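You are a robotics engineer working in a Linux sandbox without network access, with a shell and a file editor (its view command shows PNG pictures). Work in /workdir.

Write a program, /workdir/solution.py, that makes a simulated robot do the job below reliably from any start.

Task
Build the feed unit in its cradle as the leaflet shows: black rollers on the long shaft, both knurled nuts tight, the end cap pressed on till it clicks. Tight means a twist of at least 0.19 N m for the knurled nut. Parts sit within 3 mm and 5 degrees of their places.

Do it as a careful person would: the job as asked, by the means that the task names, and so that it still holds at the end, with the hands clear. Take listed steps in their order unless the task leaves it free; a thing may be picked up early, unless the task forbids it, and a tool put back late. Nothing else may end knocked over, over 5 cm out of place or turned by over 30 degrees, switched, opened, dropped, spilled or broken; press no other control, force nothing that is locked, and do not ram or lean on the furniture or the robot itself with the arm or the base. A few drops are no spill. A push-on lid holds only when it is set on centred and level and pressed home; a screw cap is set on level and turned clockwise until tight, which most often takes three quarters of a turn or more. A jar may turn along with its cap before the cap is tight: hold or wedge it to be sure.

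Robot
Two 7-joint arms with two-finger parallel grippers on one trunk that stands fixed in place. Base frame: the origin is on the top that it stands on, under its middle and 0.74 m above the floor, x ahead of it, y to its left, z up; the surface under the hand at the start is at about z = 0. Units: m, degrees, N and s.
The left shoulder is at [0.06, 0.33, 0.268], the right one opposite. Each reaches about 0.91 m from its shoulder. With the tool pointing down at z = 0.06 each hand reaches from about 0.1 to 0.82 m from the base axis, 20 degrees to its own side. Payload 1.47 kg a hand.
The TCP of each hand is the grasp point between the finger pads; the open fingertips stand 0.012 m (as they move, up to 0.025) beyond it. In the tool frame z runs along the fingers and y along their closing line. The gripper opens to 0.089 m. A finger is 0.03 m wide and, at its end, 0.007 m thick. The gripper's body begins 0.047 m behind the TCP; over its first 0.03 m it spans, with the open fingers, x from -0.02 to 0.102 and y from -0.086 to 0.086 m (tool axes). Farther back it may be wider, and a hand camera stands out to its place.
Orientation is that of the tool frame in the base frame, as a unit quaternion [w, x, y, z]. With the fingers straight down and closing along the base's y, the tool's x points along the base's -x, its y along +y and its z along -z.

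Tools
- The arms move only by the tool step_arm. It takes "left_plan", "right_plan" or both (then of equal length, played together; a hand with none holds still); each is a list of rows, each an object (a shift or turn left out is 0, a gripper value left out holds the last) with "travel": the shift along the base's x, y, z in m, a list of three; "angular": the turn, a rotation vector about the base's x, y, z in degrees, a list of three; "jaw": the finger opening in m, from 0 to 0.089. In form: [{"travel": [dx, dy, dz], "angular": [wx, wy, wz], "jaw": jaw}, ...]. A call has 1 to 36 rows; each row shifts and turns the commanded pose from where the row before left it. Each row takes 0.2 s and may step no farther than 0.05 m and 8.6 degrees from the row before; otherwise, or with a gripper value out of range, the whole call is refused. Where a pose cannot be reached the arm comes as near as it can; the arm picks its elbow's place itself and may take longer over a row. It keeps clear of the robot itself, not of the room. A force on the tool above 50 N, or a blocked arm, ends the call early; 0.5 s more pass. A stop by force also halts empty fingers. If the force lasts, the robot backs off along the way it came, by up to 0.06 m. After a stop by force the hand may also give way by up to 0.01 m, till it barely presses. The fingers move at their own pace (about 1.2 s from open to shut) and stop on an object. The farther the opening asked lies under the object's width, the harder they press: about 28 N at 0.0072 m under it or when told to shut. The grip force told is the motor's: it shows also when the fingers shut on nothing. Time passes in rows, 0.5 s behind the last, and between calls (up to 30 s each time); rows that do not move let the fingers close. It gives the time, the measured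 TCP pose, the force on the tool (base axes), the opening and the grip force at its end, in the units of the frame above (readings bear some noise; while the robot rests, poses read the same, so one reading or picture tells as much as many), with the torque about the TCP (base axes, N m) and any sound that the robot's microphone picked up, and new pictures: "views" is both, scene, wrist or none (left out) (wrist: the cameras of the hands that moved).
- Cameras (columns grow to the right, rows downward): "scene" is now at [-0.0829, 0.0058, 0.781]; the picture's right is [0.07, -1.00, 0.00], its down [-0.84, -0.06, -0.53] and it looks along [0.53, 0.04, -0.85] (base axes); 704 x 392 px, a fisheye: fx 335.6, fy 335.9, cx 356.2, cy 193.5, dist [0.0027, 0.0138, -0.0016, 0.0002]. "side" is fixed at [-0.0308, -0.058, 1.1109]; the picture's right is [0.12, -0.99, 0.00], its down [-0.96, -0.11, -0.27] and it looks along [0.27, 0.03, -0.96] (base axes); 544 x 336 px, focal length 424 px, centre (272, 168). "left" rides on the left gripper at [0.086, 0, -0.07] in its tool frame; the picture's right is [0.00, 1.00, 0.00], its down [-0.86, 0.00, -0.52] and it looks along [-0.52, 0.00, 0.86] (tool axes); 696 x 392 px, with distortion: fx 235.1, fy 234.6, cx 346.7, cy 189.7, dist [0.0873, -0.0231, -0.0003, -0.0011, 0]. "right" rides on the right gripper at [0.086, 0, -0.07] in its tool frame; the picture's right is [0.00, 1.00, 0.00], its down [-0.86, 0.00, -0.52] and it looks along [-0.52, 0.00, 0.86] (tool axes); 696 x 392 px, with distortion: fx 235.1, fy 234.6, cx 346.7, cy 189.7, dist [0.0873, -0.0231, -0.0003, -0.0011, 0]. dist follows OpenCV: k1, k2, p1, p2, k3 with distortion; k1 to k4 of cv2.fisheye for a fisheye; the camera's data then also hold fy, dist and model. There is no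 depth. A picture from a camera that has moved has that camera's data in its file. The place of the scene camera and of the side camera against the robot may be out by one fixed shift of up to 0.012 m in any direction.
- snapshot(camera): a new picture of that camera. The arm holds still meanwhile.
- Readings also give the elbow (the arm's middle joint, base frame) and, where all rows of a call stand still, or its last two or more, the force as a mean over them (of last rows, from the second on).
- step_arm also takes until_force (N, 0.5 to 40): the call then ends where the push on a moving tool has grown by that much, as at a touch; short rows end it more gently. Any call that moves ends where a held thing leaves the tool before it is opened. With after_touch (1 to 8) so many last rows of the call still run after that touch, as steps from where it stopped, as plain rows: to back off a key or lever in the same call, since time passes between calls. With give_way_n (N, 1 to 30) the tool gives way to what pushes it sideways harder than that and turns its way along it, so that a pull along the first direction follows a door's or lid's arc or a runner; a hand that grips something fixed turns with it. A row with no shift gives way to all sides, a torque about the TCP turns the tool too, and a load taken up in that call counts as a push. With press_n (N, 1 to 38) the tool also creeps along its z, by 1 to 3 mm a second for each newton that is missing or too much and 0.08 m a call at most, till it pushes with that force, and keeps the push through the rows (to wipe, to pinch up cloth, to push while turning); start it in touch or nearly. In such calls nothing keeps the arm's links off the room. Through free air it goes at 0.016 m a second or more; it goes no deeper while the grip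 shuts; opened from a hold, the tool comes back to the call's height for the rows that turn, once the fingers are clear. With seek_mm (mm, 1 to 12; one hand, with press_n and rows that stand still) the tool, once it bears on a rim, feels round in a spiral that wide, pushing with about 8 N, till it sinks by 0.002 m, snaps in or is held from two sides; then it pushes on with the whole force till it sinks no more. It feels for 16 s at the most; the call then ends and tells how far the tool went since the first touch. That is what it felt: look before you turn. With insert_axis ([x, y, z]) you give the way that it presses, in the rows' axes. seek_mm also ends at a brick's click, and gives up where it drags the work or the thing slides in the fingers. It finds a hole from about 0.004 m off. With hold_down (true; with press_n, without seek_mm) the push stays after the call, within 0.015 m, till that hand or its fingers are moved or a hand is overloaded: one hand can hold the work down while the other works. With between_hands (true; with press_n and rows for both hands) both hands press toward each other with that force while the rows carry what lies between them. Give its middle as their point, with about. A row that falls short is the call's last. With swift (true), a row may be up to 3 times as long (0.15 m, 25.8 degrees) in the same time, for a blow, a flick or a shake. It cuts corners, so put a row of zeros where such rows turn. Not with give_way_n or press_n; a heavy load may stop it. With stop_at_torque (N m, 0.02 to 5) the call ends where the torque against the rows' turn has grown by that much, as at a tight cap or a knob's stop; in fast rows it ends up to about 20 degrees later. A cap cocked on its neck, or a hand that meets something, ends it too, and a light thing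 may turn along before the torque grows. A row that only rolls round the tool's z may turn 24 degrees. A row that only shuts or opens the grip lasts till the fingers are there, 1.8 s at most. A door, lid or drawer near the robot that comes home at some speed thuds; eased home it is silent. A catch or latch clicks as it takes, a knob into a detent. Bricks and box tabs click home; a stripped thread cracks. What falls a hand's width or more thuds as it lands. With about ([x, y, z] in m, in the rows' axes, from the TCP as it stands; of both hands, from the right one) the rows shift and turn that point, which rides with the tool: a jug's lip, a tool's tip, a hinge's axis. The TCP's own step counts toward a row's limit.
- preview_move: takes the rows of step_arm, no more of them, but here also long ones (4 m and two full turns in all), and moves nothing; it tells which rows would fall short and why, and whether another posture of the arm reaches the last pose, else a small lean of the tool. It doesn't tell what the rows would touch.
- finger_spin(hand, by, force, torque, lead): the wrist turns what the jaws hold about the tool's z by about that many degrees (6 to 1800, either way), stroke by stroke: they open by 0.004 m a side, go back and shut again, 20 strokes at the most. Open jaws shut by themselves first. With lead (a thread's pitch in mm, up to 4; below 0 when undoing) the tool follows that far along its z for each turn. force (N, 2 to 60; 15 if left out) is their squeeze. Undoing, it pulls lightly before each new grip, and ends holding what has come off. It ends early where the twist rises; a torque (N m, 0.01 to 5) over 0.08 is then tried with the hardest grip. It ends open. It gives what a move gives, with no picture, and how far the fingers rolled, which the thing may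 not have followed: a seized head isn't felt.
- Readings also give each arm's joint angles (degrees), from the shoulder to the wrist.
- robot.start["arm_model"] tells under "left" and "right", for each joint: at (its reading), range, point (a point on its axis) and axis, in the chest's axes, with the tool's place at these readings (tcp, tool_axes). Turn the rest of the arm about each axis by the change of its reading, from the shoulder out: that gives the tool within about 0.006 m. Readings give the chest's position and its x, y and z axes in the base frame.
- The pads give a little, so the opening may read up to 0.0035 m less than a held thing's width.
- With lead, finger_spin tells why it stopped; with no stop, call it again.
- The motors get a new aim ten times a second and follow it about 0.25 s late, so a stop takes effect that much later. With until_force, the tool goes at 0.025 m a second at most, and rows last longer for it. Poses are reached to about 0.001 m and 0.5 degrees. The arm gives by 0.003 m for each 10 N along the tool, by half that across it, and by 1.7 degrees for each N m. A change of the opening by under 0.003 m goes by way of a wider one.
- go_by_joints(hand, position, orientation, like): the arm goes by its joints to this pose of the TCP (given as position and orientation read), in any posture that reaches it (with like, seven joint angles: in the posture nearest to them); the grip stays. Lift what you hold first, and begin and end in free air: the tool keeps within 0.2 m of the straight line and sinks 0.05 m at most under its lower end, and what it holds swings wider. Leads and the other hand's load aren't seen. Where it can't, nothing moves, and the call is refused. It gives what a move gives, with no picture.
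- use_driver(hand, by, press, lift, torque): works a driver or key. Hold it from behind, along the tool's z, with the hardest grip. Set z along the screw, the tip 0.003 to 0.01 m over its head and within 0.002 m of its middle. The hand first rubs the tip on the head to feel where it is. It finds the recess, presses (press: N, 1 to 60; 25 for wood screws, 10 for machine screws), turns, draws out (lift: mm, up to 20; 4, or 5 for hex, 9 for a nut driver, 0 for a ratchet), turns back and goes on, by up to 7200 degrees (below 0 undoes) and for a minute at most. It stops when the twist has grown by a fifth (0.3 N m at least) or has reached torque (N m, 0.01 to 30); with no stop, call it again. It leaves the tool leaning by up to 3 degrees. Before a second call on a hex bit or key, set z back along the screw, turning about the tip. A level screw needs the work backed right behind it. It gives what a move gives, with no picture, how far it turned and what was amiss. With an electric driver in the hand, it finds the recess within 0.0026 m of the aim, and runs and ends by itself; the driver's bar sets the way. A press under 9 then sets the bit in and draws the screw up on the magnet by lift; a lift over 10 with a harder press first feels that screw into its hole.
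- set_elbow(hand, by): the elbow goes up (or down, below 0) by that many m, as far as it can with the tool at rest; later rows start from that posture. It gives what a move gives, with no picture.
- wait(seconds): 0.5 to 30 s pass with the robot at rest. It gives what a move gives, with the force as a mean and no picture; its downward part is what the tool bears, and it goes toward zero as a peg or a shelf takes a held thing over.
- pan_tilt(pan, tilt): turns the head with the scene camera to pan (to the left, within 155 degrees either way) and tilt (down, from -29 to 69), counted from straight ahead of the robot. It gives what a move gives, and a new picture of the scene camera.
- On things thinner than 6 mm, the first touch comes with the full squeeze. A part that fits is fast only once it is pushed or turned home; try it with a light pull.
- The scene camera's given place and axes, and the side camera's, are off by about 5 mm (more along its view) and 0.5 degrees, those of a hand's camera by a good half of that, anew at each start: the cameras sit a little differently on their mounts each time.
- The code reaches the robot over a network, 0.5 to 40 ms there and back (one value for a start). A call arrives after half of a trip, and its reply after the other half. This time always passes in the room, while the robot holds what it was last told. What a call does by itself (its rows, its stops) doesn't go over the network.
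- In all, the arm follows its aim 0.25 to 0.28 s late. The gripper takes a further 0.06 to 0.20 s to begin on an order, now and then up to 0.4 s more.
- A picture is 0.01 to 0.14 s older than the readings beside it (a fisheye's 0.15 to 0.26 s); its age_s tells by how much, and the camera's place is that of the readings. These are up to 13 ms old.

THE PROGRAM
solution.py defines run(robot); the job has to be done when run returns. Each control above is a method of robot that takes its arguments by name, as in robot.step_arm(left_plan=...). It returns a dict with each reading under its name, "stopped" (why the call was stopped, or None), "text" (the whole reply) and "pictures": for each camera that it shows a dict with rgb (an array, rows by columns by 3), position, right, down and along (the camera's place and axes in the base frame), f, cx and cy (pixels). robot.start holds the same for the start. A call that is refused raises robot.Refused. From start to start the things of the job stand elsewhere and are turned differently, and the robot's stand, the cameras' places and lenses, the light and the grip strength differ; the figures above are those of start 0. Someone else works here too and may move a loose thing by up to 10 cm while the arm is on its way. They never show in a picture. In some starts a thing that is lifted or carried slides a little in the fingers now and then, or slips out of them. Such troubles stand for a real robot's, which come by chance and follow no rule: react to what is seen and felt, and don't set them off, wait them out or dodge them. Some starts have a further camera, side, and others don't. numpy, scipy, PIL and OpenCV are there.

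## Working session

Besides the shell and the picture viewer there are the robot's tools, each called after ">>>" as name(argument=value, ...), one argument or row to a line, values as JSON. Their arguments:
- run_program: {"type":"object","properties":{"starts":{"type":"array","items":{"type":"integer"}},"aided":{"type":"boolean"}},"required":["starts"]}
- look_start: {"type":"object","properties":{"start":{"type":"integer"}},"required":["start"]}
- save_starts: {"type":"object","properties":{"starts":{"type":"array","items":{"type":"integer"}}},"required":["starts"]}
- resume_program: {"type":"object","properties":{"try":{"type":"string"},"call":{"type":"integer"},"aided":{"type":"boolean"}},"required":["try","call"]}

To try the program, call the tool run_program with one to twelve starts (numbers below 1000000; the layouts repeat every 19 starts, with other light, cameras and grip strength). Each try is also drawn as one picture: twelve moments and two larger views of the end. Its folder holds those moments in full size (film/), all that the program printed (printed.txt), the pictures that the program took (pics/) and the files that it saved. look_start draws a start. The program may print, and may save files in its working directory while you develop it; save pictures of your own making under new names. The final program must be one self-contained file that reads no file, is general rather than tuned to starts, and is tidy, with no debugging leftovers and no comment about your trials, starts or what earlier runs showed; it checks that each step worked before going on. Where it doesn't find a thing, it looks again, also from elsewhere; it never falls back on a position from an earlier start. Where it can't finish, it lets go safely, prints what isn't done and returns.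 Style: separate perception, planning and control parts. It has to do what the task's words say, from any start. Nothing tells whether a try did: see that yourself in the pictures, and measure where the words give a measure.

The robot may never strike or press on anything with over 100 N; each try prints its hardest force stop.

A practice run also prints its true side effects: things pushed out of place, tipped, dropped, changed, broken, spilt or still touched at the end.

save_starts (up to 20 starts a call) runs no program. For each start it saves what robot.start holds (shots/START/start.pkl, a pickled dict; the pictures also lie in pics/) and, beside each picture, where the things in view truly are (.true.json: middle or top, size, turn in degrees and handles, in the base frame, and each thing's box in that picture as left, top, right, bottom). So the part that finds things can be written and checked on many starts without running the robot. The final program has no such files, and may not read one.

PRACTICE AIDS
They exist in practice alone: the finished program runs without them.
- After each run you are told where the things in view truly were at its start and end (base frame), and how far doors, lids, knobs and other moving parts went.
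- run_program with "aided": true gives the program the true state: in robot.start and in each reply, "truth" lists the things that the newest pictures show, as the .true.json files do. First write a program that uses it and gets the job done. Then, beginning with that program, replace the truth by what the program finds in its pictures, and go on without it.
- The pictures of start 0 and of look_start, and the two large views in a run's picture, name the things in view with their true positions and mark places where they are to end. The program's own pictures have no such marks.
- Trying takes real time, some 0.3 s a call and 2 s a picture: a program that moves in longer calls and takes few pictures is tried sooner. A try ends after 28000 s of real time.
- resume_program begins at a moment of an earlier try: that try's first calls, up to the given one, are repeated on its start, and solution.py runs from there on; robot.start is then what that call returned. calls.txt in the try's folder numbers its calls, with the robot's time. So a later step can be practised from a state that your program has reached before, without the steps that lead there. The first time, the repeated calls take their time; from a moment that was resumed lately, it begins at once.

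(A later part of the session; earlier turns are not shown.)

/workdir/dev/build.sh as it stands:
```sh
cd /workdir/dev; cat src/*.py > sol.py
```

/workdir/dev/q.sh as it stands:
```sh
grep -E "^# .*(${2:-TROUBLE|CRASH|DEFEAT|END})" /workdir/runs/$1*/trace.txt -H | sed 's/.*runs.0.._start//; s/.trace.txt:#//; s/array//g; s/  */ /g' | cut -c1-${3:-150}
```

```bash
cd /workdir; sh dev/q.sh 030 "TROUBLE|CRASH|DEFEAT|END" 120; grep -c . dev/mc_?.txt; grep "NOPLAN\|LOOP\|Error" dev/mc_a.txt dev/mc_b.txt | head -20; ps aux | grep t_mc | head
```

```text
78 173 TROUBLE the long shaft slipped out of the fingers
78 234 TROUBLE the top plate slipped out of the fingers
78 305 TROUBLE the top plate slipped out of the fingers
78 425 TROUBLE the flanged bush slipped out of the fingers
78 502 TROUBLE the knurled nut slipped out of the fingers
78 602 TROUBLE it has slid in the fingers
78 670 TROUBLE the end cap slipped out of the fingers
78 760 TROUBLE the fingers did not shut properly on the end cap
78 990 TROUBLE the fingers did not shut properly on the end cap
78 1247 END 8 2029.7 real 2622 cpu 274
83 202 TROUBLE the top plate slipped out of the fingers
83 261 TROUBLE the flanged bush is no longer where it was
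83 369 TROUBLE the knurled nut slipped out of the fingers
83 449 TROUBLE the belt pulley slipped out of the fingers
83 531 TROUBLE the belt pulley slipped out of the fingers
83 608 TROUBLE the end cap slipped out of the fingers
83 680 END 8 1061.6 real 1505 cpu 59
85 249 TROUBLE the knurled nut slipped out of the fingers
85 342 TROUBLE the belt pulley slipped out of the fingers
85 420 TROUBLE the end cap slipped out of the fingers
85 492 END 8 832.0 real 1329 cpu 39
88 207 TROUBLE the long shaft slipped out of the fingers
88 318 TROUBLE the flanged bush slipped out of the fingers
88 392 TROUBLE the knurled nut slipped out of the fingers
88 513 TROUBLE the end cap slipped out of the fingers
88 597 TROUBLE it does not click
88 671 END 8 1036.2 real 1467 cpu 56
91 183 TROUBLE the long shaft slipped out of the fingers
91 254 TROUBLE the top plate slipped out of the fingers
91 379 TROUBLE the flanged bush slipped out of the fingers
91 466 TROUBLE the knurled nut slipped out of the fingers
91 560 TROUBLE the belt pulley slipped out of the fingers
91 635 TROUBLE the end cap slipped out of the fingers
91 712 END 8 1070.1 real 1688 cpu 188
92 263 TROUBLE the knurled nut slipped out of the fingers
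92 383 TROUBLE the end cap slipped out of the fingers
92 457 TROUBLE it has slid in the fingers
92 533 END 8 854.6 real 1315 cpu 41
dev/mc_a.txt:108
dev/mc_b.txt:110
dev/mc_a.txt:9 2 t22 space [0whi0.9] [0bla1.0] NOPLAN spacer sleeve no hand can take it where it is
dev/mc_a.txt:15 4 t26 space [0whi0.9] [0whi1.0] [0bel0.9] [0spa1.3] [0bla0.9] [0spa1.5] [0spa1.6] NOPLAN lower frame no hand can take it where it is
dev/mc_a.txt:15 7 t40 white [0whi0.9] [0whi1.0] [0bel1.0] [0spa1.3] [0bla0.9] [0spa1.5] [0spa2.2] NOPLAN lower frame no hand can take it where it is
dev/mc_a.txt:15 9 t37 flang [0whi0.9] [0whi1.0] [0bel0.9] [0spa1.2] [0bla1.2] [0spa1.6] [0fla1.3] [0spa1.8] NOPLAN lower frame no hand can take it where it is
agent    11703  0.0  0.0   4320  2648 ?        S    08:08   0:00 grep t_mc
```

```bash
cd /workdir; cat dev/src/c_plan.py
```

```text
# ======================================================================================================================
# Planning
# ======================================================================================================================

Pose = namedtuple("Pose", "place axes")

CAMERA_PLACE, CAMERA_AXES = np.array([0.086, 0, -0.07]), np.array([[0, 1, 0], [-0.86, 0, -0.52], [-0.52, 0, 0.86]]).T
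WIDE_OPEN = 0.089
HAND_LENGTH = 0.247
TRAVEL_HEIGHT = 0.21
NEAREST = 0.25
ROLL_RANGE = (28, 332)
WRIST_RANGE = (0.155, 0.62)
ROW_TRAVEL, CARRYING_ROW, ROW_TURN = 0.048, 0.026, 8.4
ARM_FEET = [(0.06, 0.33), (0.06, -0.33)]


def tool_axes(yaw, tilt=0.0):
    """Fingers down with the camera looking along yaw; a tilt swings the fingertips that way too."""
    return turn_z(yaw) @ turn_y(-tilt) @ UPSIDE_DOWN


def leaning(direction, upright=UP):
    """The shortest rotation from upright to direction, as a rotation vector."""
    return unit(np.cross(upright, direction)) * np.arccos(np.clip(upright @ direction, -1, 1))


def yaw_and_lean(axes):
    lean = leaning(axes[:, 2], -UP)
    return heading(-Rotation.from_rotvec(-lean).apply(axes[:, 0])), lean


def roll_of(pose, shoulder):
    """The tool's yaw counted from the arm's own direction, which is what the last joint limits."""
    return (yaw_and_lean(pose.axes)[0] - heading(pose.place - shoulder)) % 360


def flange_and_wrist(pose, shoulder):
    """Where the hand joins the arm, and the middle of the wrist, which stands off the tool's axis."""
    flange = pose.place - HAND_LENGTH * pose.axes[:, 2]
    outward = at_height(flange - shoulder, 0)
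    return flange, flange - 0.076 * unit(outward - (outward @ pose.axes[:, 2]) * pose.axes[:, 2])


def elbow_sag(elbow, pose, shoulder):
    """How far the elbow could rise by swinging round the line from the shoulder to the wrist."""
    axis = unit(flange_and_wrist(pose, shoulder)[1] - shoulder)
    spoke = np.cross(axis, np.cross(elbow - shoulder, axis))
    return float(np.linalg.norm(spoke) * np.hypot(*axis[:2]) - spoke[2])


def in_reach(pose, shoulder):
    """Whether the arm gets there with its elbow up, neither folded nor stretched, clear of the mast and the other arm."""
    flange, wrist = flange_and_wrist(pose, shoulder)
    outward = at_height(flange - shoulder, 0)
    by_mast = shoulder + outward * np.clip(-shoulder @ outward / (outward @ outward), 0, 1)
    return (apart(wrist, shoulder) > WRIST_RANGE[0] and np.linalg.norm(wrist - shoulder) < WRIST_RANGE[1]
            and wrist[2] > 0.08 and apart(by_mast, (0, 0)) > 0.11 + 0.08 * (1 + pose.axes[2, 2]) ** 2
            and min(apart(point, shoulder * [1, -1, 1]) for point in (flange, (flange + pose.place) / 2)) > 0.23
            and ROLL_RANGE[0] <= roll_of(pose, shoulder) <= ROLL_RANGE[1])


def raised(pose, height):
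    """The pose lifted to at least this height. Next to an arm's foot it is also drawn back along the fingers."""
    rise = max(height - pose.place[2], 0)
    back = np.clip(2 * (0.13 - min(apart(pose.place, foot) for foot in ARM_FEET)), 0, rise)
    return Pose(at_height(pose.place - back * pose.axes[:, 2], pose.place[2] + rise), pose.axes)


def just_above(pose):
    return raised(pose, pose.place[2] + 25 * MM)


def can_drop_to(pose, shoulder):
    return in_reach(pose, shoulder) and in_reach(raised(pose, TRAVEL_HEIGHT), shoulder)


def shifted(pose, travel):
    return Pose(pose.place + travel, pose.axes)


def spun(pose, centre, angles):
    """The pose turned by each of the angles about the upright line through centre."""
    return [Pose(centre + turn @ (pose.place - centre), turn @ pose.axes) for turn in map(turn_z, angles)]


def in_tool(thing, pose):
    """A thing's pose in the frame of the tool."""
    return Thing(thing.kind, (thing.place - pose.place) @ pose.axes, pose.axes.T @ thing.axes, thing.score)


def from_tool(held, pose):
    """A held thing's pose in the base frame."""
    return Thing(held.kind, pose.place + pose.axes @ held.place, pose.axes @ held.axes, held.score)


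def holding_pose(held, place, axes):
    """The tool's pose with these axes that has the held part's underside at place."""
    return Pose(place - axes @ held.place, axes)


def swing(start, start_roll, end, shoulder, longest=ROW_TRAVEL):
    """Poses from start to end, one a row, that keep off the arm's own foot and within the last joint's range."""
    def measures(pose, roll):
        out = flange_and_wrist(pose, shoulder)[0] - shoulder
        return np.r_[heading(out), np.hypot(*out[:2]), out[:2], pose.place[2], heading(pose.place - shoulder) + roll,
                     yaw_and_lean(pose.axes)[1]]

    def between(share):
        azimuth, radius, x, y, height, yaw, *lean = first + share * (last - first)
        flange = shoulder + turn_z(azimuth)[:, 0] * max(np.hypot(x, y), min(radius, NEAREST))
        axes = Rotation.from_rotvec(lean).as_matrix() @ tool_axes(yaw)
        return Pose(at_height(flange + HAND_LENGTH * axes[:, 2], height), axes)

    first, last = measures(start, start_roll), measures(end, roll_of(end, shoulder))
    for count in itertools.count(1):
        poses = [between(share) for share in np.linspace(0, 1, count + 1)]
        if len(rows_through(poses, longest)) == count:
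            return poses[1:]


def rows_through(poses, longest=ROW_TRAVEL):
    """The rows of step_arm that lead straight from each pose to the next."""
    rows = []
    for start, end in zip(poses, poses[1:]):
        travel, turn = end.place - start.place, Rotation.from_matrix(end.axes @ start.axes.T).as_rotvec(degrees=True)
        count = 1 + int(max(np.linalg.norm(travel) / longest, np.linalg.norm(turn) / ROW_TURN))
        rows += [{"travel": (travel / count).tolist(), "angular": (turn / count).tolist()} for _ in range(count)]
    return rows


def fingertip(jaw):
    """How far the fingertips stand beyond the TCP; the fingers swing on links."""
    return np.sqrt(0.055 ** 2 - (jaw / 2 - 0.009) ** 2) - 0.030


def finger_drop(axes, jaw):
    """How far the fingers' lowest corner lies below the TCP."""
    return 15 * MM * abs(axes[2, 0]) - fingertip(jaw) * axes[2, 2]


@functools.lru_cache(maxsize=None)
def hand_points(jaw):
    """Points on the fingers, knuckles, body and camera, in the tool frame."""
    def box(*spans):
        grid = np.stack(np.meshgrid(*(np.linspace(a, b, 2 + int((b - a) / 7)) for a, b in spans)), -1).reshape(-1, 3)
        return grid[np.any(grid[..., None] == spans, axis=(1, 2))]

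    half, tip = jaw / 2 / MM, fingertip(jaw) / MM
    finger = [box((-15, 15), (half, half + 7), (tip - 20, tip)), box((-15, 15), (half, half + 12), (tip - 44, tip - 20)),
              box((-13, 13), (half, half + 28), (-42, tip - 44)), box((-10, 10), (half, min(0.85 * half + 54, 86)), (-60, -33))]
    body = [box((-20, 27), (-52, 52), (-75, -42)), box((-38, 38), (-52, 52), (-140, -75)),
            box((-46, 46), (-46, 46), (-210, -140)), box((72, 108), (-14, 14), (-100, -62)),
            box((42, 72), (-8, 8), (-105, -93)), box((-56, -32), (-15, 15), (-115, -78))]
    return np.concatenate(body + finger + [points * [1, -1, 1] for points in finger]) * MM


def arm_points(pose, jaw, shoulder):
    """Points on the hand and under the wrist, in the base frame."""
    return np.concatenate([pose.place + hand_points(round(jaw, 4)) @ pose.axes.T]
                          + [joint + circle(0.05, -0.045, 24)[0] for joint in flange_and_wrist(pose, shoulder)])


def columns(thing):
    """A thing as upright columns that stand on the bench: rows of x, y, top and radius."""
    def rod(radius, low, high, along=0.0, across=0.0):
        return [(*(thing.point(along, across, z) + lying * radius * UP), radius)
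                for z in np.linspace(high, low, 1 + (lying > 0.02) + int(lying * (high - low) / radius))]

    kind, lying = thing.kind, np.hypot(*thing.axes[:2, 2])
    if kind is None:
        return [(*thing.point(LEAFLET_LEAN * z + 0.01, across, z + 0.005), 0.012)
                for z in np.linspace(0, LEAFLET_HEIGHT, 18)
                for across in np.linspace(-1, 1, 30) * (LEAFLET_WIDTH / 2 - 0.008)]
    if isinstance(kind, Round):
        insets = np.minimum(0.6 * lying * kind.steps[:, 0], np.ptp(kind.steps[:, 1:], axis=1) / 2)
        rods = kind.steps + np.outer(insets, [0, 1, -1])
    else:
        ticks = (np.linspace(-half, half, 2 + int(half / (3.3 * MM))) for half in kind.corners[0, :2] - 5 * MM)
        rods = ([(5 * MM, 0, kind.height, *place) for place in itertools.product(*ticks)]
                + [(radius, kind.height, top, *place) for *place, top, radius in kind.posts])
    return [column for measures in rods for column in rod(*measures)]


def surroundings(cradle, taken):
    """The wall behind the work place and the neighbouring work places, as columns so wide that their sides are straight.

    A neighbouring place begins only beyond a part that has rolled over there.
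    """
    radius, along = 20.0, (taken.middle - cradle.place) @ cradle.axes[:, 0] if taken else 0
    edges = {side: 0.41 if side * along < 0.37 else side * along + 0.08 for side in (1, -1)}
    return [(*cradle.point(0, -0.35 - radius, 0.8), radius)] + [
        (*cradle.point(side * (edge + farther + radius), 0, height), radius)
        for side, edge in edges.items() for farther, height in ((0, 0.05), (0.08, 0.18))]


class Obstacles:
    """What the hand has to keep clear of, as maps of heights. Of a thing that is to be taken, only tall posts count."""

    ROBOT = [(*foot, 0.5, 0.066) for foot in ARM_FEET] + [(0.005, 0, 0.11, 0.068), (0, 0, 0.8, 0.03)]
    CORNER, CELLS = np.array([-0.3, -1.1]), np.array([1400, 2200])
    MARGINS = tuple(np.array([16, 11, 7, 4, 2, 1]) * MM)

    def __init__(self, things, taken=None):
        self.columns = self.ROBOT + [column for thing in things if thing is not taken for column in columns(thing)]
        self.columns += surroundings(next(thing for thing in things if thing.kind is CRADLE), taken)
        if taken and taken.kind is FRAME:
            self.columns += [column for column in columns(taken) if column[2] > 0.07]
        self.maps = {}

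    def heights(self, points, margin):
        """The height of the highest obstacle within margin of each of the points."""
        if margin not in self.maps:
            self.maps[margin] = np.zeros(self.CELLS[::-1], np.float32)
            for *centre, top, radius in sorted(self.columns, key=lambda column: column[2]):
                cell = np.round((centre - self.CORNER) / MM).astype(int).tolist()
                cv2.circle(self.maps[margin], cell, round((radius + margin) / MM), float(top), -1)
        cells = np.clip(np.round((points[:, :2] - self.CORNER) / MM).astype(int), 0, self.CELLS - 1)
        return self.maps[margin][cells[:, 1], cells[:, 0]]

    def overlap(self, points, margin):
        """How far the points would have to rise to clear all that is within margin of them."""
        return np.max(self.heights(points, margin) - points[:, 2])

    def clearance(self, points):
        """About how far the points can shift sideways before they meet something."""
        return next((margin for margin in self.MARGINS if self.overlap(points, margin) < 0), 0.0)


def resting_heights(things, kind):
    """A function that tells, for middles of a fallen part, how high above the bench it could have come to rest.

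    The height is below zero where that room is taken by one of the things.
    """
    props = np.array([column for thing in things if thing.kind for column in columns(thing)])
    reach, slim = kind.size / 2, min(kind.radius, kind.height / 2) - 1.5 * MM

    def floors(middles):
        spots, which = np.unique(np.round(middles[:, :2] / 0.005) * 0.005, axis=0, return_inverse=True)
        near = props[np.linalg.norm(props[:, :2] - spots.mean(axis=0), axis=1) < 0.1 + reach]
        under = np.hypot(spots[:, :1] - near[:, 0], spots[:, 1:] - near[:, 1]) < near[:, 3] + reach
        heights = np.max(under * near[:, 2], axis=1, initial=0)[which.ravel()]
        for thing in things:
            x, y, z = np.abs((middles - (thing.middle if thing.kind else thing.point(0.1))) @ thing.axes).T
            if thing.kind is None:
                heights[(x < 0.1) & (y < LEAFLET_WIDTH / 2)] = -1
            elif isinstance(thing.kind, Slab):
                heights[(x < thing.kind.length / 2) & (y < thing.kind.width / 2) & (z < thing.kind.height / 2)] = -1
            else:
                heights[(np.hypot(x, y) < thing.kind.radius + slim) & (z < thing.kind.height / 2 + slim)] = -1
        return heights

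    return floors


def underside(thing):
    """Points that cover a thing's footprint, at its lowest height."""
    return np.array(columns(thing))[:, :3] * [1, 1, 0] + thing.extent()[0] * UP


def low_path(poses, held, jaw, shoulder, obstacles):
    """The poses, at heights that carry a held part in one arch a little above all that is in the way."""
    heights = []
    for index, pose in enumerate(poses):
        points = np.concatenate([arm_points(pose, jaw, shoulder), underside(from_tool(held, pose))])
        tops = np.clip(obstacles.heights(points, (25 if 0 < index < len(poses) - 1 else 16) * MM), 10 * MM, 0.2)
        heights.append(pose.place[2] + np.max(tops + 16 * MM - points[:, 2]))
    heights = [max(heights[max(index - 1, 0):index + 2]) for index in range(len(poses))]
    heights = np.minimum(np.maximum.accumulate(heights), np.maximum.accumulate(heights[::-1])[::-1])
    return [Pose(at_height(pose.place, height), pose.axes) for pose, height in zip(poses, heights)]


def carrying_path(start, start_roll, goal, held, jaw, shoulder, obstacles):
    """A low path from start to goal. It leads round tall things rather than over them where a short detour will do."""
    def by_way_of(*stops):
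        poses, roll = [start], start_roll
        for stop in (*stops, goal):
            poses, roll = poses + swing(poses[-1], roll, stop, shoulder, CARRYING_ROW), roll_of(stop, shoulder)
        return low_path(poses, held, jaw, shoulder, obstacles)

    def cost(path):
        blocked = any(obstacles.overlap(arm_points(pose, jaw, shoulder), 4 * MM) > 0 or not in_reach(pose, shoulder)
                      for pose in path[1:-1])
        return max(pose.place[2] for pose in (*path, goal)) + 2 * MM * len(path) + blocked

    def stops_near(pose, other):
        aside = turn_z(heading(other.place - pose.place))
        return [[]] + [[shifted(pose, aside @ [ahead, side, 0])] for ahead in (0, 0.06) for side in (-0.07, 0.07)]

    paths = [by_way_of()]
    if cost(paths[0]) > max(start.place[2], goal.place[2]) + 0.04 + 2 * MM * len(paths[0]):
        paths += [by_way_of(*first, *last) for first in stops_near(start, goal) for last in stops_near(goal, start)]
    return min(paths, key=cost)


# The fingertips' height over the underside of a part that is held for fitting. Where the fingertips are lower than
# LOWEST_BY_SHAFT, the long shaft meets the palm: parts that sit lower on a shaft slide the rest of the way.
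< truncated lines 299-334 >
...ways to take a thing, however it lies. Those cost more that lean, are off centre or take in little of it."""
    if isinstance(thing.kind, Slab):
        return slab_grasps(thing)
    return itertools.chain(round_grasps(thing), skewed_grasps(thing) if abs(thing.lean - 90) < 25 else [])


def slab_grasps(thing):
    kind = thing.kind
    yaws = [0] if len(like_turns(thing)) > 1 else [0, 180]
    for yaw, tilt, lever in itertools.product(yaws, TILTS[3:], np.arange(-26, 27, 2) * MM):
        place, axes = grasp_at(kind.height / 2 * UP, yaw, tilt, lever + 0.3 * tilt * MM, DEEPEST_HOLD, kind.width)
        pose = Pose(thing.point(*place), thing.axes @ axes)
        lowest = pose.place[2] + np.min(hand_points(kind.width + FINGER_ROOM) @ pose.axes[2])
        if lowest > -4 * MM:
            pose = shifted(pose, max(1.5 * MM - lowest, 0) * thing.axes[:, 2])
            yield Grasp(abs(tilt) / 20 + abs(lever) / 0.04, pose, kind.width)
    for (along, _, _, radius), turn, tilt, up, depth in itertools.product(
            kind.posts, (90, -90), TILTS[1:], (0.07, 0.05, 0.04), (18 * MM, 10 * MM)):
        point = thing.point(along, 0, up)
        depth = min(depth, point[2] - 1.2 * MM)
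        yield Grasp(abs(tilt) / 50 + (18 * MM - depth) / (4 * MM),
                    grasp_at(point, thing.yaw + turn, tilt, 0, point[2] - depth, 2 * radius), 2 * radius)


def round_grasps(thing):
    kind, way, width = thing.kind, heading(thing.axes[:, 2]), 2 * thing.kind.radius
    heights = np.arange(MM / 2, kind.height, MM)
    radii = kind.steps[np.searchsorted(kind.steps[:, 2], heights), 0]
    radii = np.minimum(np.maximum.accumulate(radii), np.maximum.accumulate(radii[::-1])[::-1])
    contacts, lowest = thing.place + np.outer(heights, thing.axes[:, 2]), thing.extent()[0] + DEEPEST_HOLD
    widest = contacts[radii == kind.radius].mean(axis=0)
    holds = [(widest, offset, bottom, abs(offset) / 0.1 + (bottom > lowest) / 2) for offset in np.arange(-9, 10, 3) * MM
             for bottom in np.unique(np.maximum(widest[2] - np.array([kind.size, 6 * MM, 2.5 * MM]), lowest))]
    if kind.slender:
        holds = [(point, 0, max(lowest, point[2] - 7 * MM), abs(height - 70 * MM) / 0.1)
                 for point, height in zip(contacts[10::10], heights[10::10])]
    yaws = [way] if len(like_turns(thing)) > 1 else [way, way + 180]
    for yaw, tilt, (point, offset, bottom, cost) in itertools.product(yaws, TILTS[1:], holds):
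        pose = grasp_at(point, yaw, tilt, offset, bottom - (thing.lean > 45) * MM, width)
        x, _, z = ((contacts - pose.place) @ pose.axes).T
        depths = np.clip(np.minimum(15 * MM - abs(x), fingertip(width) - z) / (3 * MM), 0, 1)
        bite = depths[radii == (radii[depths > 0].max(initial=0) if kind.slender else kind.radius)].sum()
        if bite > (8 if kind.slender else 3):
            yield Grasp(abs(tilt) / 150 + cost + 5 / bite, pose, width)


def skewed_grasps(thing):
    """Makeshift ways to take a lying part that is hard to get at: at an angle to its axis, off centre or high up."""
    kind, lowest = thing.kind, thing.extent()[0] + DEEPEST_HOLD - MM
    skews = 0, 25, 65, 90
    holds = itertools.product([thing.middle], (0, 9.5 * MM, -9.5 * MM), (lowest, thing.middle[2] - 4 * MM))
    if kind.slender:
        skews, holds = (20, 40), [(thing.point(up=up), 0, lowest) for up in np.arange(0.02, kind.height - 0.015, 0.02)]
    turns = {(way * skew + back) % 360 for skew in skews for way in (1, -1) for back in (0, 180)}
    for (point, offset, bottom), turn, tilt in itertools.product(holds, turns, TILTS[3:]):
        cos, sin, _ = abs(turn_z(turn)[:, 0])
        width = 2 * kind.radius * np.hypot(cos, sin * thing.axes[2, 2]) + (0.04 / cos if kind.slender else kind.height) * sin
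        yield Grasp(1 + 8 * sin * cos + abs(tilt) / 50 + abs(offset) / 0.02 + (bottom > lowest),
                    grasp_at(point, heading(thing.axes[:, 2]) + turn, tilt, offset, bottom, width), width)


def set_downs(held, width):
    """The ways to put a held part down at the origin, as (cost, pose, whether it ends upright). A shaft is laid flat."""
    for tilt in TILTS[1:]:
        axes = tool_axes(0, tilt)
        part = from_tool(held, Pose(np.zeros(3), axes))
        lean = abs(wrap(part.lean, 180)) if part.kind.reversible else part.lean
        bottom = min(part.extent()[0], -finger_drop(axes, width))
        upright = lean < 0.65 * part.kind.tips_at and not part.kind.slender
        cost = abs(lean - 90) / 5 if part.kind.slender else lean / part.kind.tips_at if upright else 3 + max(lean, 80) / 10
        yield cost + (part.extent()[0] - bottom) / 0.012, Pose(-at_height(part.middle, bottom), axes), upright


def hover_height(thing, pose, jaw):
    """The TCP's height above a grasp at which the fingertips are a little clear of the thing."""
    tips = pose.place + fingertip(jaw) * pose.axes[:, 2]
    top = max((top for *place, top, radius in columns(thing) if apart(place, tips) < radius + 22 * MM), default=0)
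    return max(min(top, thing.extent()[1]) + 12 * MM + finger_drop(pose.axes, jaw), pose.place[2])


def release_height(step):
    """The height of a part's underside at which the fingers let go of it."""
    lowest = LOWEST_BY_SHAFT - DEEPEST_HOLD
    return max(step.seat, lowest) if step.entry > lowest else step.seat


def can_be_felt(step):
    """Whether a part is home once it is let go of, with a flat top that the fingertips can be laid on."""
    return release_height(step) == step.seat and not step.kind.slender and step.kind not in UNFASTENED_LIFT


# Where a hand goes to look: ahead, to its own side and up (in m), and its yaw to its own side. The first list counts
# from the robot's base, the others from the cradle.
CRADLE_STATIONS = [(0.38, 0.17, 0.33, 180), (0.42, 0.4, 0.33, 180), (0.3, 0.25, 0.3, -90), (0.5, 0.15, 0.3, 180)]
NEAR_STATIONS = [(0.13, 0.3, 0.25, -90), (0, 0.3, 0.25, -90), (0, 0.2, 0.25, 180), (-0.07, 0.05, 0.25, 90),
                 (0.13, 0.1, 0.25, 90)]
FAR_STATIONS = [(0.05, 0.33, 0.3, 90), (0.2, 0.33, 0.33, 150), (-0.06, 0.34, 0.28, 180), (0.02, 0.08, 0.24, 180),
                (-0.12, 0.04, 0.24, -130), (-0.04, 0.14, 0.3, -70)]


def station(origin, offset, shoulder):
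    """A pose to look from, given as an offset for either arm and brought within that arm's range."""
    side = np.sign(shoulder[1])
    out = origin + np.multiply(offset[:3], [1, side, 1]) - at_height(shoulder, 0)
    azimuth, roll = heading(out), (side * offset[3] - heading(out)) % 360
    place = shoulder + turn_z(azimuth)[:, 0] * np.clip(np.hypot(*out[:2]), NEAREST, 0.55)
    return Pose(at_height(place, out[2]), tool_axes(azimuth + np.clip(roll, ROLL_RANGE[0] + 5, ROLL_RANGE[1] - 5)))


def close_stations(point, lowest, shoulder, obstacles):
    """Up to three poses, above the height lowest, from which a hand's camera sees point closely from different sides."""
    options = []
    for roll, tilt, distance, aside in itertools.product(range(30, 331, 15), (0, 20, -25), (0.16, 0.19, 0.23, 0.28, 0.34),
                                                         ((0, 0), (0, -0.5), (0.5, -0.2), (-0.5, -0.2))):
        axes = tool_axes(heading(point - shoulder) + roll, tilt)
        sight = axes @ unit(CAMERA_AXES @ [*aside, 1])
        hidden = obstacles.overlap(point - np.outer(np.arange(0.03, 0.16, 0.01), sight), 7 * MM) > 0
        options.append((distance + abs(tilt) / 500 + 0.1 * (np.hypot(*aside) + hidden) + abs(wrap(roll - 60, 120)) / 6000,
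                        sight, Pose(point - distance * sight - axes @ CAMERA_PLACE, axes)))
    options.sort(key=lambda option: option[0])
    sights, stations = [], []
    for least_angle, (_, sight, pose) in itertools.product((42, 20), options):
        if (len(stations) < 3 and all(sight @ other < np.cos(np.radians(least_angle)) for other in sights)
                and pose.place[2] > lowest and sight[2] < -0.55 and can_drop_to(pose, shoulder)
                and obstacles.overlap(raised(pose, TRAVEL_HEIGHT).place[None], 0.07) < -0.02
                and obstacles.overlap(arm_points(pose, WIDE_OPEN, shoulder), 16 * MM) < -0.015):
            sights.append(sight)
            stations.append(pose)
    return sorted(stations, key=lambda pose: roll_of(pose, shoulder))


def seat_stations(seat, shoulder, roll):
    """Poses above a place in the unit from which the camera looks across the cradle, the nearest to roll first."""
    poses = [Pose(at_height(seat.place, 0.19), tool_axes(seat.yaw + turn)) for turn in (70, 110, -70, -110)]
    return sorted((pose for pose in poses if in_reach(pose, shoulder)), key=lambda pose: abs(roll_of(pose, shoulder) - roll))


def crowds(thing, points, margin):
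    """Whether a thing comes within margin of the points."""
    return any(np.any((np.hypot(points[:, 0] - x, points[:, 1] - y) < radius + margin) & (points[:, 2] < top))
               for x, y, top, radius in columns(thing))


class Planner:
    """Chooses the arm, the grasp and the goal for moving one thing, among the others that stand on the bench."""

    def __init__(self, thing, things, cradle, arms):
        self.thing, self.cradle, self.arms = thing, cradle, arms
        self.obstacles = Obstacles(things, thing)

    def cost_of(self, pose, jaw, arm):
        """What it costs to come down to this pose from above: more where room is tight, infinite where there is none."""
        if not can_drop_to(pose, arm.shoulder):
            return np.inf
        room = self.obstacles.clearance(arm_points(pose, jaw, arm.shoulder))
        failures = sum(np.linalg.norm(pose.place - failed.place) < 0.025 and np.trace(pose.axes.T @ failed.axes) > 2.8
                       for failed in arm.failed_poses)
        return 3 * MM / room + failures ** 3 if room else np.inf

    def costed(self, poses, jaw, arm):
        """The poses that the arm can take, as (cost, roll, pose)."""
        costs = [self.cost_of(pose, jaw, arm) for pose in poses]
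        return [(cost, roll_of(pose, arm.shoulder), pose) for cost, pose in zip(costs, poses) if cost < np.inf]

    def starts(self, grasp, arm):
        poses = spun(grasp.pose, self.thing.middle, like_turns(self.thing))
        return [(cost + grasp.cost + 0.15 * arm.parked + abs(roll - arm.roll) / 3600, roll, pose)
                for cost, roll, pose in self.costed(poses, grasp.width + FINGER_ROOM, arm)]

    def joined_up(self, arm, grasp, starts, goals, fits):
        return [Plan(start_cost + goal_cost + abs(goal_roll - start_roll) / 1800, arm, self.thing, grasp.width, start, goal, fits)
                for start_cost, start_roll, start in starts for goal_cost, goal_roll, goal in goals]

    def fitters(self):
        return [arm for arm in self.arms if 0.23 < apart(self.cradle.place, arm.shoulder) < 0.62]

    def is_handy(self, part):
        """Whether an arm that reaches the cradle can take a part for fitting, with room to spare."""
        return any(self.cost_of(pose, grasp.width + FINGER_ROOM, arm) < 1
                   for grasp in fitting_grasps(part) for arm in self.fitters()
                   for pose in spun(grasp.pose, part.middle, like_turns(part)))

    def plans_to_fit(self, step):
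        """Plans that take the thing straight to its place in the unit."""
        place, plans = self.cradle.point(step.along, 0, release_height(step)), []
        for grasp, arm in itertools.product(fitting_grasps(self.thing), self.arms):
            starts = self.starts(grasp, arm)
            if starts:
                held, axes = in_tool(self.thing, grasp.pose), tool_axes(self.cradle.yaw)
                axes = Rotation.from_rotvec(-leaning(axes @ held.axes[:, 2])).as_matrix() @ axes
                goals = spun(Pose(place - axes @ held.place, axes), place, like_turns(Thing(step.kind, place)))
                plans += self.joined_up(arm, grasp, starts, self.costed(goals, grasp.width + FINGER_ROOM, arm), True)
        return plans

    def free_spots(self):
        """The roomiest spots near the cradle that an arm can fetch a part from."""
        spots = np.array([spot for spot in self.cradle.place + lattice([-0.2, -0.3, 0], [0.16, 0.3, 0], 0.02)
                          if spot[0] > 0.14 and all(apart(spot, arm.shoulder) > 0.26 for arm in self.arms)
                          and any(apart(spot, arm.shoulder) < 0.6 for arm in self.fitters())
                          and all(apart(spot, failed.place) > 0.045 for arm in self.arms for failed in arm.failed_poses)])
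        room = sum((self.obstacles.heights(spots, margin) <= most).astype(float)
                   for margin, most in ((0.03, 0), (0.045, 0), (0.06, 0), (0.08, 0.03), (0.12, 0.03)))
        kept = []
        for spot in spots[np.argsort(np.linalg.norm(spots - self.thing.place, axis=1) - 0.12 * room)]:
            if all(apart(spot, other) > 0.05 for other in kept):
                kept.append(spot)
        return kept

    def plans_to_set_aside(self, spots):
        """Plans that put the thing on one of the spots, upright or else as near to upright as the hand can turn it."""
        options = []
        for grasp in all_grasps(self.thing):
            ways = sorted(set_downs(in_tool(self.thing, grasp.pose), grasp.width), key=lambda way: way[0])
            options += [(grasp.cost + cost, grasp, pose, upright) for cost, pose, upright in ways[:1]]
        plans = []
        for cost, grasp, pose, upright in sorted(options, key=lambda option: option[0]):
            if plans and cost + 1 > min(plan.cost for plan in plans):
                break
            for arm in self.arms:
                starts = self.starts(grasp._replace(cost=cost), arm)
                if starts:
                    plans += self.joined_up(arm, grasp, starts, self.resting_poses(arm, grasp, pose, upright, spots), False)
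        return plans

    def resting_poses(self, arm, grasp, pose, upright, spots):
        """The first few poses at the spots that leave room to put the part down and to take it again."""
        held, jaw, goals = in_tool(self.thing, grasp.pose), grasp.width + 3 * FINGER_ROOM, []
        footprint = (underside(from_tool(held, pose)) - pose.place) @ pose.axes

        def is_within(margin, goal):
            return self.obstacles.heights(goal.place + footprint @ goal.axes.T, margin).any()

        for rank, spot in enumerate(spots):
            poses = [goal for goal in spun(shifted(pose, spot + MM * UP), spot, range(0, 360, 20))
                     if not is_within(16 * MM if isinstance(held.kind, Slab) else 0.03, goal)]
            for cost, roll, goal in self.costed(poses, jaw, arm):
                righting = grasp_at(spot, heading(-goal.axes @ held.axes[:, 2]), TILTS[-2], 0, DEEPEST_HOLD, jaw)
                cost += 0 if upright else min(1.5, *(self.cost_of(righting, jaw, other) for other in self.arms))
                goals.append((cost + 0.03 * rank + is_within(0.03, goal), roll, goal))
            if len(goals) > 25:
                break
        return goals
```

```bash
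cd /workdir; cat dev/t_mc.py; grep "^15 \|^9 " dev/mc_a.txt dev/mc_b.txt; sh dev/build.sh; cp dev/sol.py solution.py; wc solution.py
```

```text
from t_sim import *
def mc(s,seed):
    rng=np.random.default_rng(seed*100+s); T,cr=world(s)
    for t in T: t.place[:2]+=rng.normal(0,.0007 if t.kind else .003,2)
    b=builder(T); moved=''
    if seed:
      for _ in range(200):
        t=rng.choice([t for t in b.bench.loose if not t.kind.slender]); n=t.moved(*(turn_z(rng.uniform(0,360))[:2,0]*rng.uniform(.04,.1)))
        if not Obstacles([o for o in T if o is not t]).heights(underside(n),.016).any(): t.place=n.place; moved=t.kind.name; break
    out=[]
    for i,st in enumerate(STEPS):
        for k in range(20):
            try: p=b.next_plan(st)
            except Trouble as e: out.append(f'NOPLAN {st.kind.name} {e}'); break
            for a in b.arms: a.parked=a is not p.arm
            b.bench.loose.remove(p.thing); n=from_tool(in_tool(p.thing,p.start),p.goal); p.arm.roll=roll_of(p.goal,p.arm.shoulder)
            if p.fits:
                if p.cost>2.5: out.append(show(p))
                break
            if p.thing.lean<1: p.arm.failed_poses.append(p.start)
            if n.lean<0.65*n.kind.tips_at: n=Thing(n.kind,at_height(n.middle,0),turn_z(n.yaw)); b.handy[n]=True
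            else: n=at_rest(n)
            b.bench.loose.append(n); out.append(f'[{i}{p.thing.kind.name[:3]}{p.cost:.1f}]')
        else: out.append('LOOP')
        b.bench.built.append(b.bench.in_place(st))
    return moved[:5]+' '+' '.join(out)
if __name__=='__main__':
    for seed in map(int,sys.argv[1].split(',')):
        for s in map(int,sys.argv[2:]):
            t0=time.time(); o=mc(s,seed); print(s,seed,'t%.0f'%(time.time()-t0),o,flush=True)
dev/mc_a.txt:15 2 t21 flang [0whi0.9] [0whi1.0] [0bel0.9] [0spa1.2] [0bla1.0] [0spa1.6] [0spa1.8] [0sho9.4]
dev/mc_a.txt:9 2 t22 space [0whi0.9] [0bla1.0] NOPLAN spacer sleeve no hand can take it where it is
dev/mc_a.txt:15 3 t13 knurl [0whi0.9] [0whi1.0] [0bel0.9] [0spa1.3] [0bla0.9] [0spa1.4] [0spa2.2] low:R3.7(0>0 x-16)
dev/mc_a.txt:9 3 t8 space [0whi0.9] [0bla1.0] [0spa1.5]
dev/mc_a.txt:15 4 t26 space [0whi0.9] [0whi1.0] [0bel0.9] [0spa1.3] [0bla0.9] [0spa1.5] [0spa1.6] NOPLAN lower frame no hand can take it where it is
dev/mc_a.txt:9 4 t8 black [0whi0.9] [0bla1.0] [0spa1.5]
dev/mc_a.txt:15 5 t13 space [0whi0.9] [0whi1.0] [0bel0.9] [0spa1.2] [0bla0.8] [0spa1.6] [0spa1.4] [0spa2.2] low:L3.6(-10>-10 x-29)
dev/mc_a.txt:9 5 t8 flang [0whi0.9] [0bla1.0] [0spa1.5] [0knu1.0]
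dev/mc_a.txt:15 6 t11 space [0whi0.9] [0whi1.1] [0bel0.9] [0spa1.2] [0bla0.7] [0spa1.6] [0spa2.2] low:L3.6(-10>-10 x-29)
dev/mc_a.txt:9 6 t7 black [0whi0.9] [0bla1.0] [0spa1.5]
dev/mc_a.txt:15 7 t40 white [0whi0.9] [0whi1.0] [0bel1.0] [0spa1.3] [0bla0.9] [0spa1.5] [0spa2.2] NOPLAN lower frame no hand can take it where it is
dev/mc_a.txt:9 7 t9 space [0whi1.0] [0bla1.0]
dev/mc_a.txt:15 8 t32 knurl [0whi0.9] [0whi1.0] [0bel1.0] [0spa1.2] [0bla1.1] [0spa1.6] [0spa2.2] low:L3.6(-10>-10 x-29)
dev/mc_a.txt:9 8 t14 black [0whi0.9] [0bla1.0] [0spa1.5]
dev/mc_a.txt:15 9 t37 flang [0whi0.9] [0whi1.0] [0bel0.9] [0spa1.2] [0bla1.2] [0spa1.6] [0fla1.3] [0spa1.8] NOPLAN lower frame no hand can take it where it is
dev/mc_a.txt:9 9 t10 black [0whi0.9] [0bla0.8] [0spa1.5]
dev/mc_a.txt:15 10 t14 flang [0whi0.9] [0whi1.0] [0bel0.9] [0spa1.2] [0bla1.2] [0spa1.6] [0spa2.2] low:L3.9(0>0 x-16)
dev/mc_a.txt:9 10 t9 space [0whi0.9] [0bla1.0] [0spa1.5]
dev/mc_a.txt:15 11 t15 top p [0whi0.9] [0whi1.1] [0bel0.9] [0spa1.2] [0bla0.9] [0spa1.6] [0spa1.8] low:L3.9(0>0 x-16)
dev/mc_a.txt:9 11 t9 belt  [0whi0.9] [0bla1.0] [0spa1.5]
dev/mc_a.txt:15 12 t14 black [0whi0.9] [0whi1.0] [0bla0.8] [0bel1.0] [0spa1.2] [0bla0.9] [0spa1.7] [0spa2.2] low:L3.9(0>0 x-16)
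dev/mc_a.txt:9 12 t8 black [0whi0.9] [0bla0.8] [0spa1.5]
dev/mc_a.txt:15 13 t19 flang [0whi0.9] [0whi1.1] [0bel0.9] [0spa1.4] [0bla0.8] [0spa1.5] [0spa2.3] low:R3.7(0>0 x-16)
dev/mc_a.txt:9 13 t15 space [0whi0.9] [0bla1.0] [0spa1.5] [0knu1.0]
  2032  12962 105706 solution.py
```

```bash
cd /workdir; sed -n 296,336p dev/src/c_plan.py; grep -n "def \|^class " dev/src/d_act.py; cat dev/t_sim.py
```

```text
# The fingertips' height over the underside of a part that is held for fitting. Where the fingertips are lower than
# LOWEST_BY_SHAFT, the long shaft meets the palm: parts that sit lower on a shaft slide the rest of the way.
HOLD_HEIGHTS = {BUSH: 10.8 * MM, NUT: 3 * MM, LONG_SHAFT: 90 * MM, SHORT_SHAFT: 85 * MM}
DEEPEST_HOLD, FINGER_ROOM, LOWEST_BY_SHAFT = 2.2 * MM, 8 * MM, 73 * MM
TILTS = -75, -58, -45, -30, -20, -10, 0, 8, 15, 24, 32

Grasp = namedtuple("Grasp", "cost pose width")
Plan = namedtuple("Plan", "cost arm thing width start goal fits")


def like_turns(thing):
    """The turns about the upright that leave a thing as it is."""
    if isinstance(thing.kind, Slab):
        return [0, 180] if thing.lean < 1 else [0]
    return range(0, 360, 10) if abs(wrap(thing.lean, 180)) < 10 else [0]


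def grasp_at(point, yaw, tilt, offset, lowest, width):
    """The tool's pose with the fingers' lowest corner at that height and point between them, offset along their width."""
    axes = tool_axes(yaw, tilt)
    place = point - offset * axes[:, 0]
    return Pose(place + axes[:, 2] * (lowest + finger_drop(axes, width) - place[2]) / axes[2, 2], axes)


def fitting_grasps(thing):
    """The ways to take a thing such that it can go straight into the unit."""
    kind = thing.kind
    if isinstance(kind, Slab):
        return [grasp for grasp in slab_grasps(thing) if grasp.width == kind.width and thing.lean < 1]
    if kind.slender and thing.lean > 1:
        return list(round_grasps(thing))
    width = 2 * kind.steps[-1, 0]
    lowest = thing.place[2] + HOLD_HEIGHTS.get(kind, DEEPEST_HOLD)
    return [Grasp(0, grasp_at(thing.place, 0, 0, 0, lowest, width), width)] * (thing.lean < 1)


def all_grasps(thing):
    """The ways to take a thing, however it lies. Those cost more that lean, are off centre or take in little of it."""
    if isinstance(thing.kind, Slab):
        return slab_grasps(thing)
13:class Trouble(Exception):
17:class Defeat(Exception):
21:class Arm:
24:    def __init__(self, robot, name):
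33:    def read(self, reading):
37:    def pose(self):
41:    def width(self):
45:    def roll(self):
50:    def twisted(self):
56:    def load(self):
59:    def play(self, rows_from_here, preview=False, **options):
78:    def move(self, goal, longest=ROW_TRAVEL, **options):
81:    def set_jaw(self, jaw):
84:    def arrive(self, goal, stopped):
89:    def travel(self, goal, height=TRAVEL_HEIGHT, jaw=WIDE_OPEN):
91:        def rows():
104:    def carry(self, goal, obstacles):
106:        def rows():
114:    def descend(self, goal):
118:    def settle(self, goal, within=0.4 * MM):
128:    def feel_down(self, depth, force=LIGHT_FORCE):
132:    def stir(self):
138:    def roll_to(self, roll):
143:    def grip(self, thing, width, aside=0.0):
153:    def let_go(self):
157:    def park(self):
174:    def look(self):
179:class Scout:
182:    def __init__(self, arms):
186:    def use(self, arm):
192:    def look_from(self, arm, poses):
204:    def sweep(self, arm, offsets):
207:    def find_cradle(self):
214:    def survey(self):
245:    def look_again(self, offsets):
256:    def search(self):
276:    def sees_in_unit(self, arm, part, least):
285:    def admit(self, guess):
306:class Builder:
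309:    def __init__(self, robot):
315:    def build(self):
322:    def do(self, step):
345:    def recover(self, plan, step):
361:    def stands_proud(self, plan, step):
369:    def found_in_place(self, step):
379:    def later_planner(self, kind):
385:    def is_awkward(self, part):
392:    def spots_for(self, planner):
400:    def best_plan(self, parts, step):
407:    def in_the_way(self, plan):
413:    def next_plan(self, step):
429:    def take(self, plan):
434:        def grasp(seen, height=0.0):
454:    def set_aside(self, plan):
460:    def put_down(self, plan, goal, floor):
476:    def fit(self, plan, step, wary):
480:        def over_seat(height):
494:    def confirm(self, arm, seat):
505:    def work_down(arm, goal, past):
518:    def slide_in(self, arm, step, over_seat):
536:    def felt_excess(arm, step):
538:        def tips():
549:    def screw_on(self, arm, step, over_seat):
566:    def press_on(self, arm, step, over_seat):
574:    def clear_hands(self):
582:def run(robot):
from t_plan import *
def builder(T):
    cr=[t for t in T if t.kind is CRADLE][0]
    b=Builder.__new__(Builder); b.arms=mkarms(); b.handy={}; b.bench=Bench(cr); kinds={st.kind for st in STEPS}
    b.bench.fixtures=[t for t in T if t.kind not in kinds]; b.bench.loose=[t for t in T if t.kind in kinds]
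    for st in STEPS:
        seat=b.bench.in_place(st); m=[t for t in b.bench.loose if t.kind is st.kind and np.linalg.norm(t.place-seat.place)<1e-4]
        if not m: break
        b.bench.loose.remove(m[0]); b.bench.built.append(seat)
    return b
def play(b,upto=20,verbose=False):
    out=[]
    for st in STEPS[len(b.bench.built):upto]:
        for k in range(12):
            try: p=b.next_plan(st)
            except Trouble as e: out.append(f'NOPLAN {st.kind.name} {e}'); break
            for a in b.arms: a.parked=a is not p.arm
            b.bench.loose.remove(p.thing); held=in_tool(p.thing,p.start); n=from_tool(held,p.goal); s=just_above(p.start); sh=p.arm.shoulder
            g=raised(p.goal,p.goal.place[2]+(st.entry+.03-release_height(st))*p.fits); O=Obstacles(b.bench.things); t0=time.time()
            P=carrying_path(s,roll_of(s,sh),g,held,p.width,sh,O); t1=time.time()-t0; D=low_path([s,*swing(s,roll_of(s,sh),g,sh,CARRYING_ROW)],held,p.width,sh,O)
            H=lambda P:round(1000*max(from_tool(held,q).extent()[0] for q in P))
            h=f' h{H(D)}/{len(D)}>{H(P)}/{len(P)} {t1:.0f}s' if len(P)!=len(D) or p.thing.kind in (FRAME,LONG_SHAFT,SHORT_SHAFT) else ''
            p.arm.roll=roll_of(p.goal,sh)
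            if p.fits:
                if p.cost>1.6 or tilt(p.start) or h or verbose: out.append(show(p)+h+';')
                break
            if n.lean<0.65*n.kind.tips_at or n.kind.reversible and 180-n.lean<.65*n.kind.tips_at: n=Thing(n.kind,at_height(n.middle,0),turn_z(n.yaw))
            b.bench.loose.append(at_rest(n)); out.append('['+show(p)+h+']')
        b.bench.built.append(b.bench.in_place(st))
    return ' '.join(out)
if __name__=='__main__':
    for a in sys.argv[1:]:
        t0=time.time()
        if a.isdigit(): o=play(builder(world(int(a))[0]))
        else:
            d,n=a.split(':'); r=[r for r in rec(d) if r['who']=='exam' and r['n']<=int(n)][-1]
            b=builder([thing(t) for t in r['things']]+[at_rest(thing(r['seen']))]); o=play(b,len(b.bench.built)+1,True)
        print(a,'t%.0f'%(time.time()-t0),o,flush=True)
```

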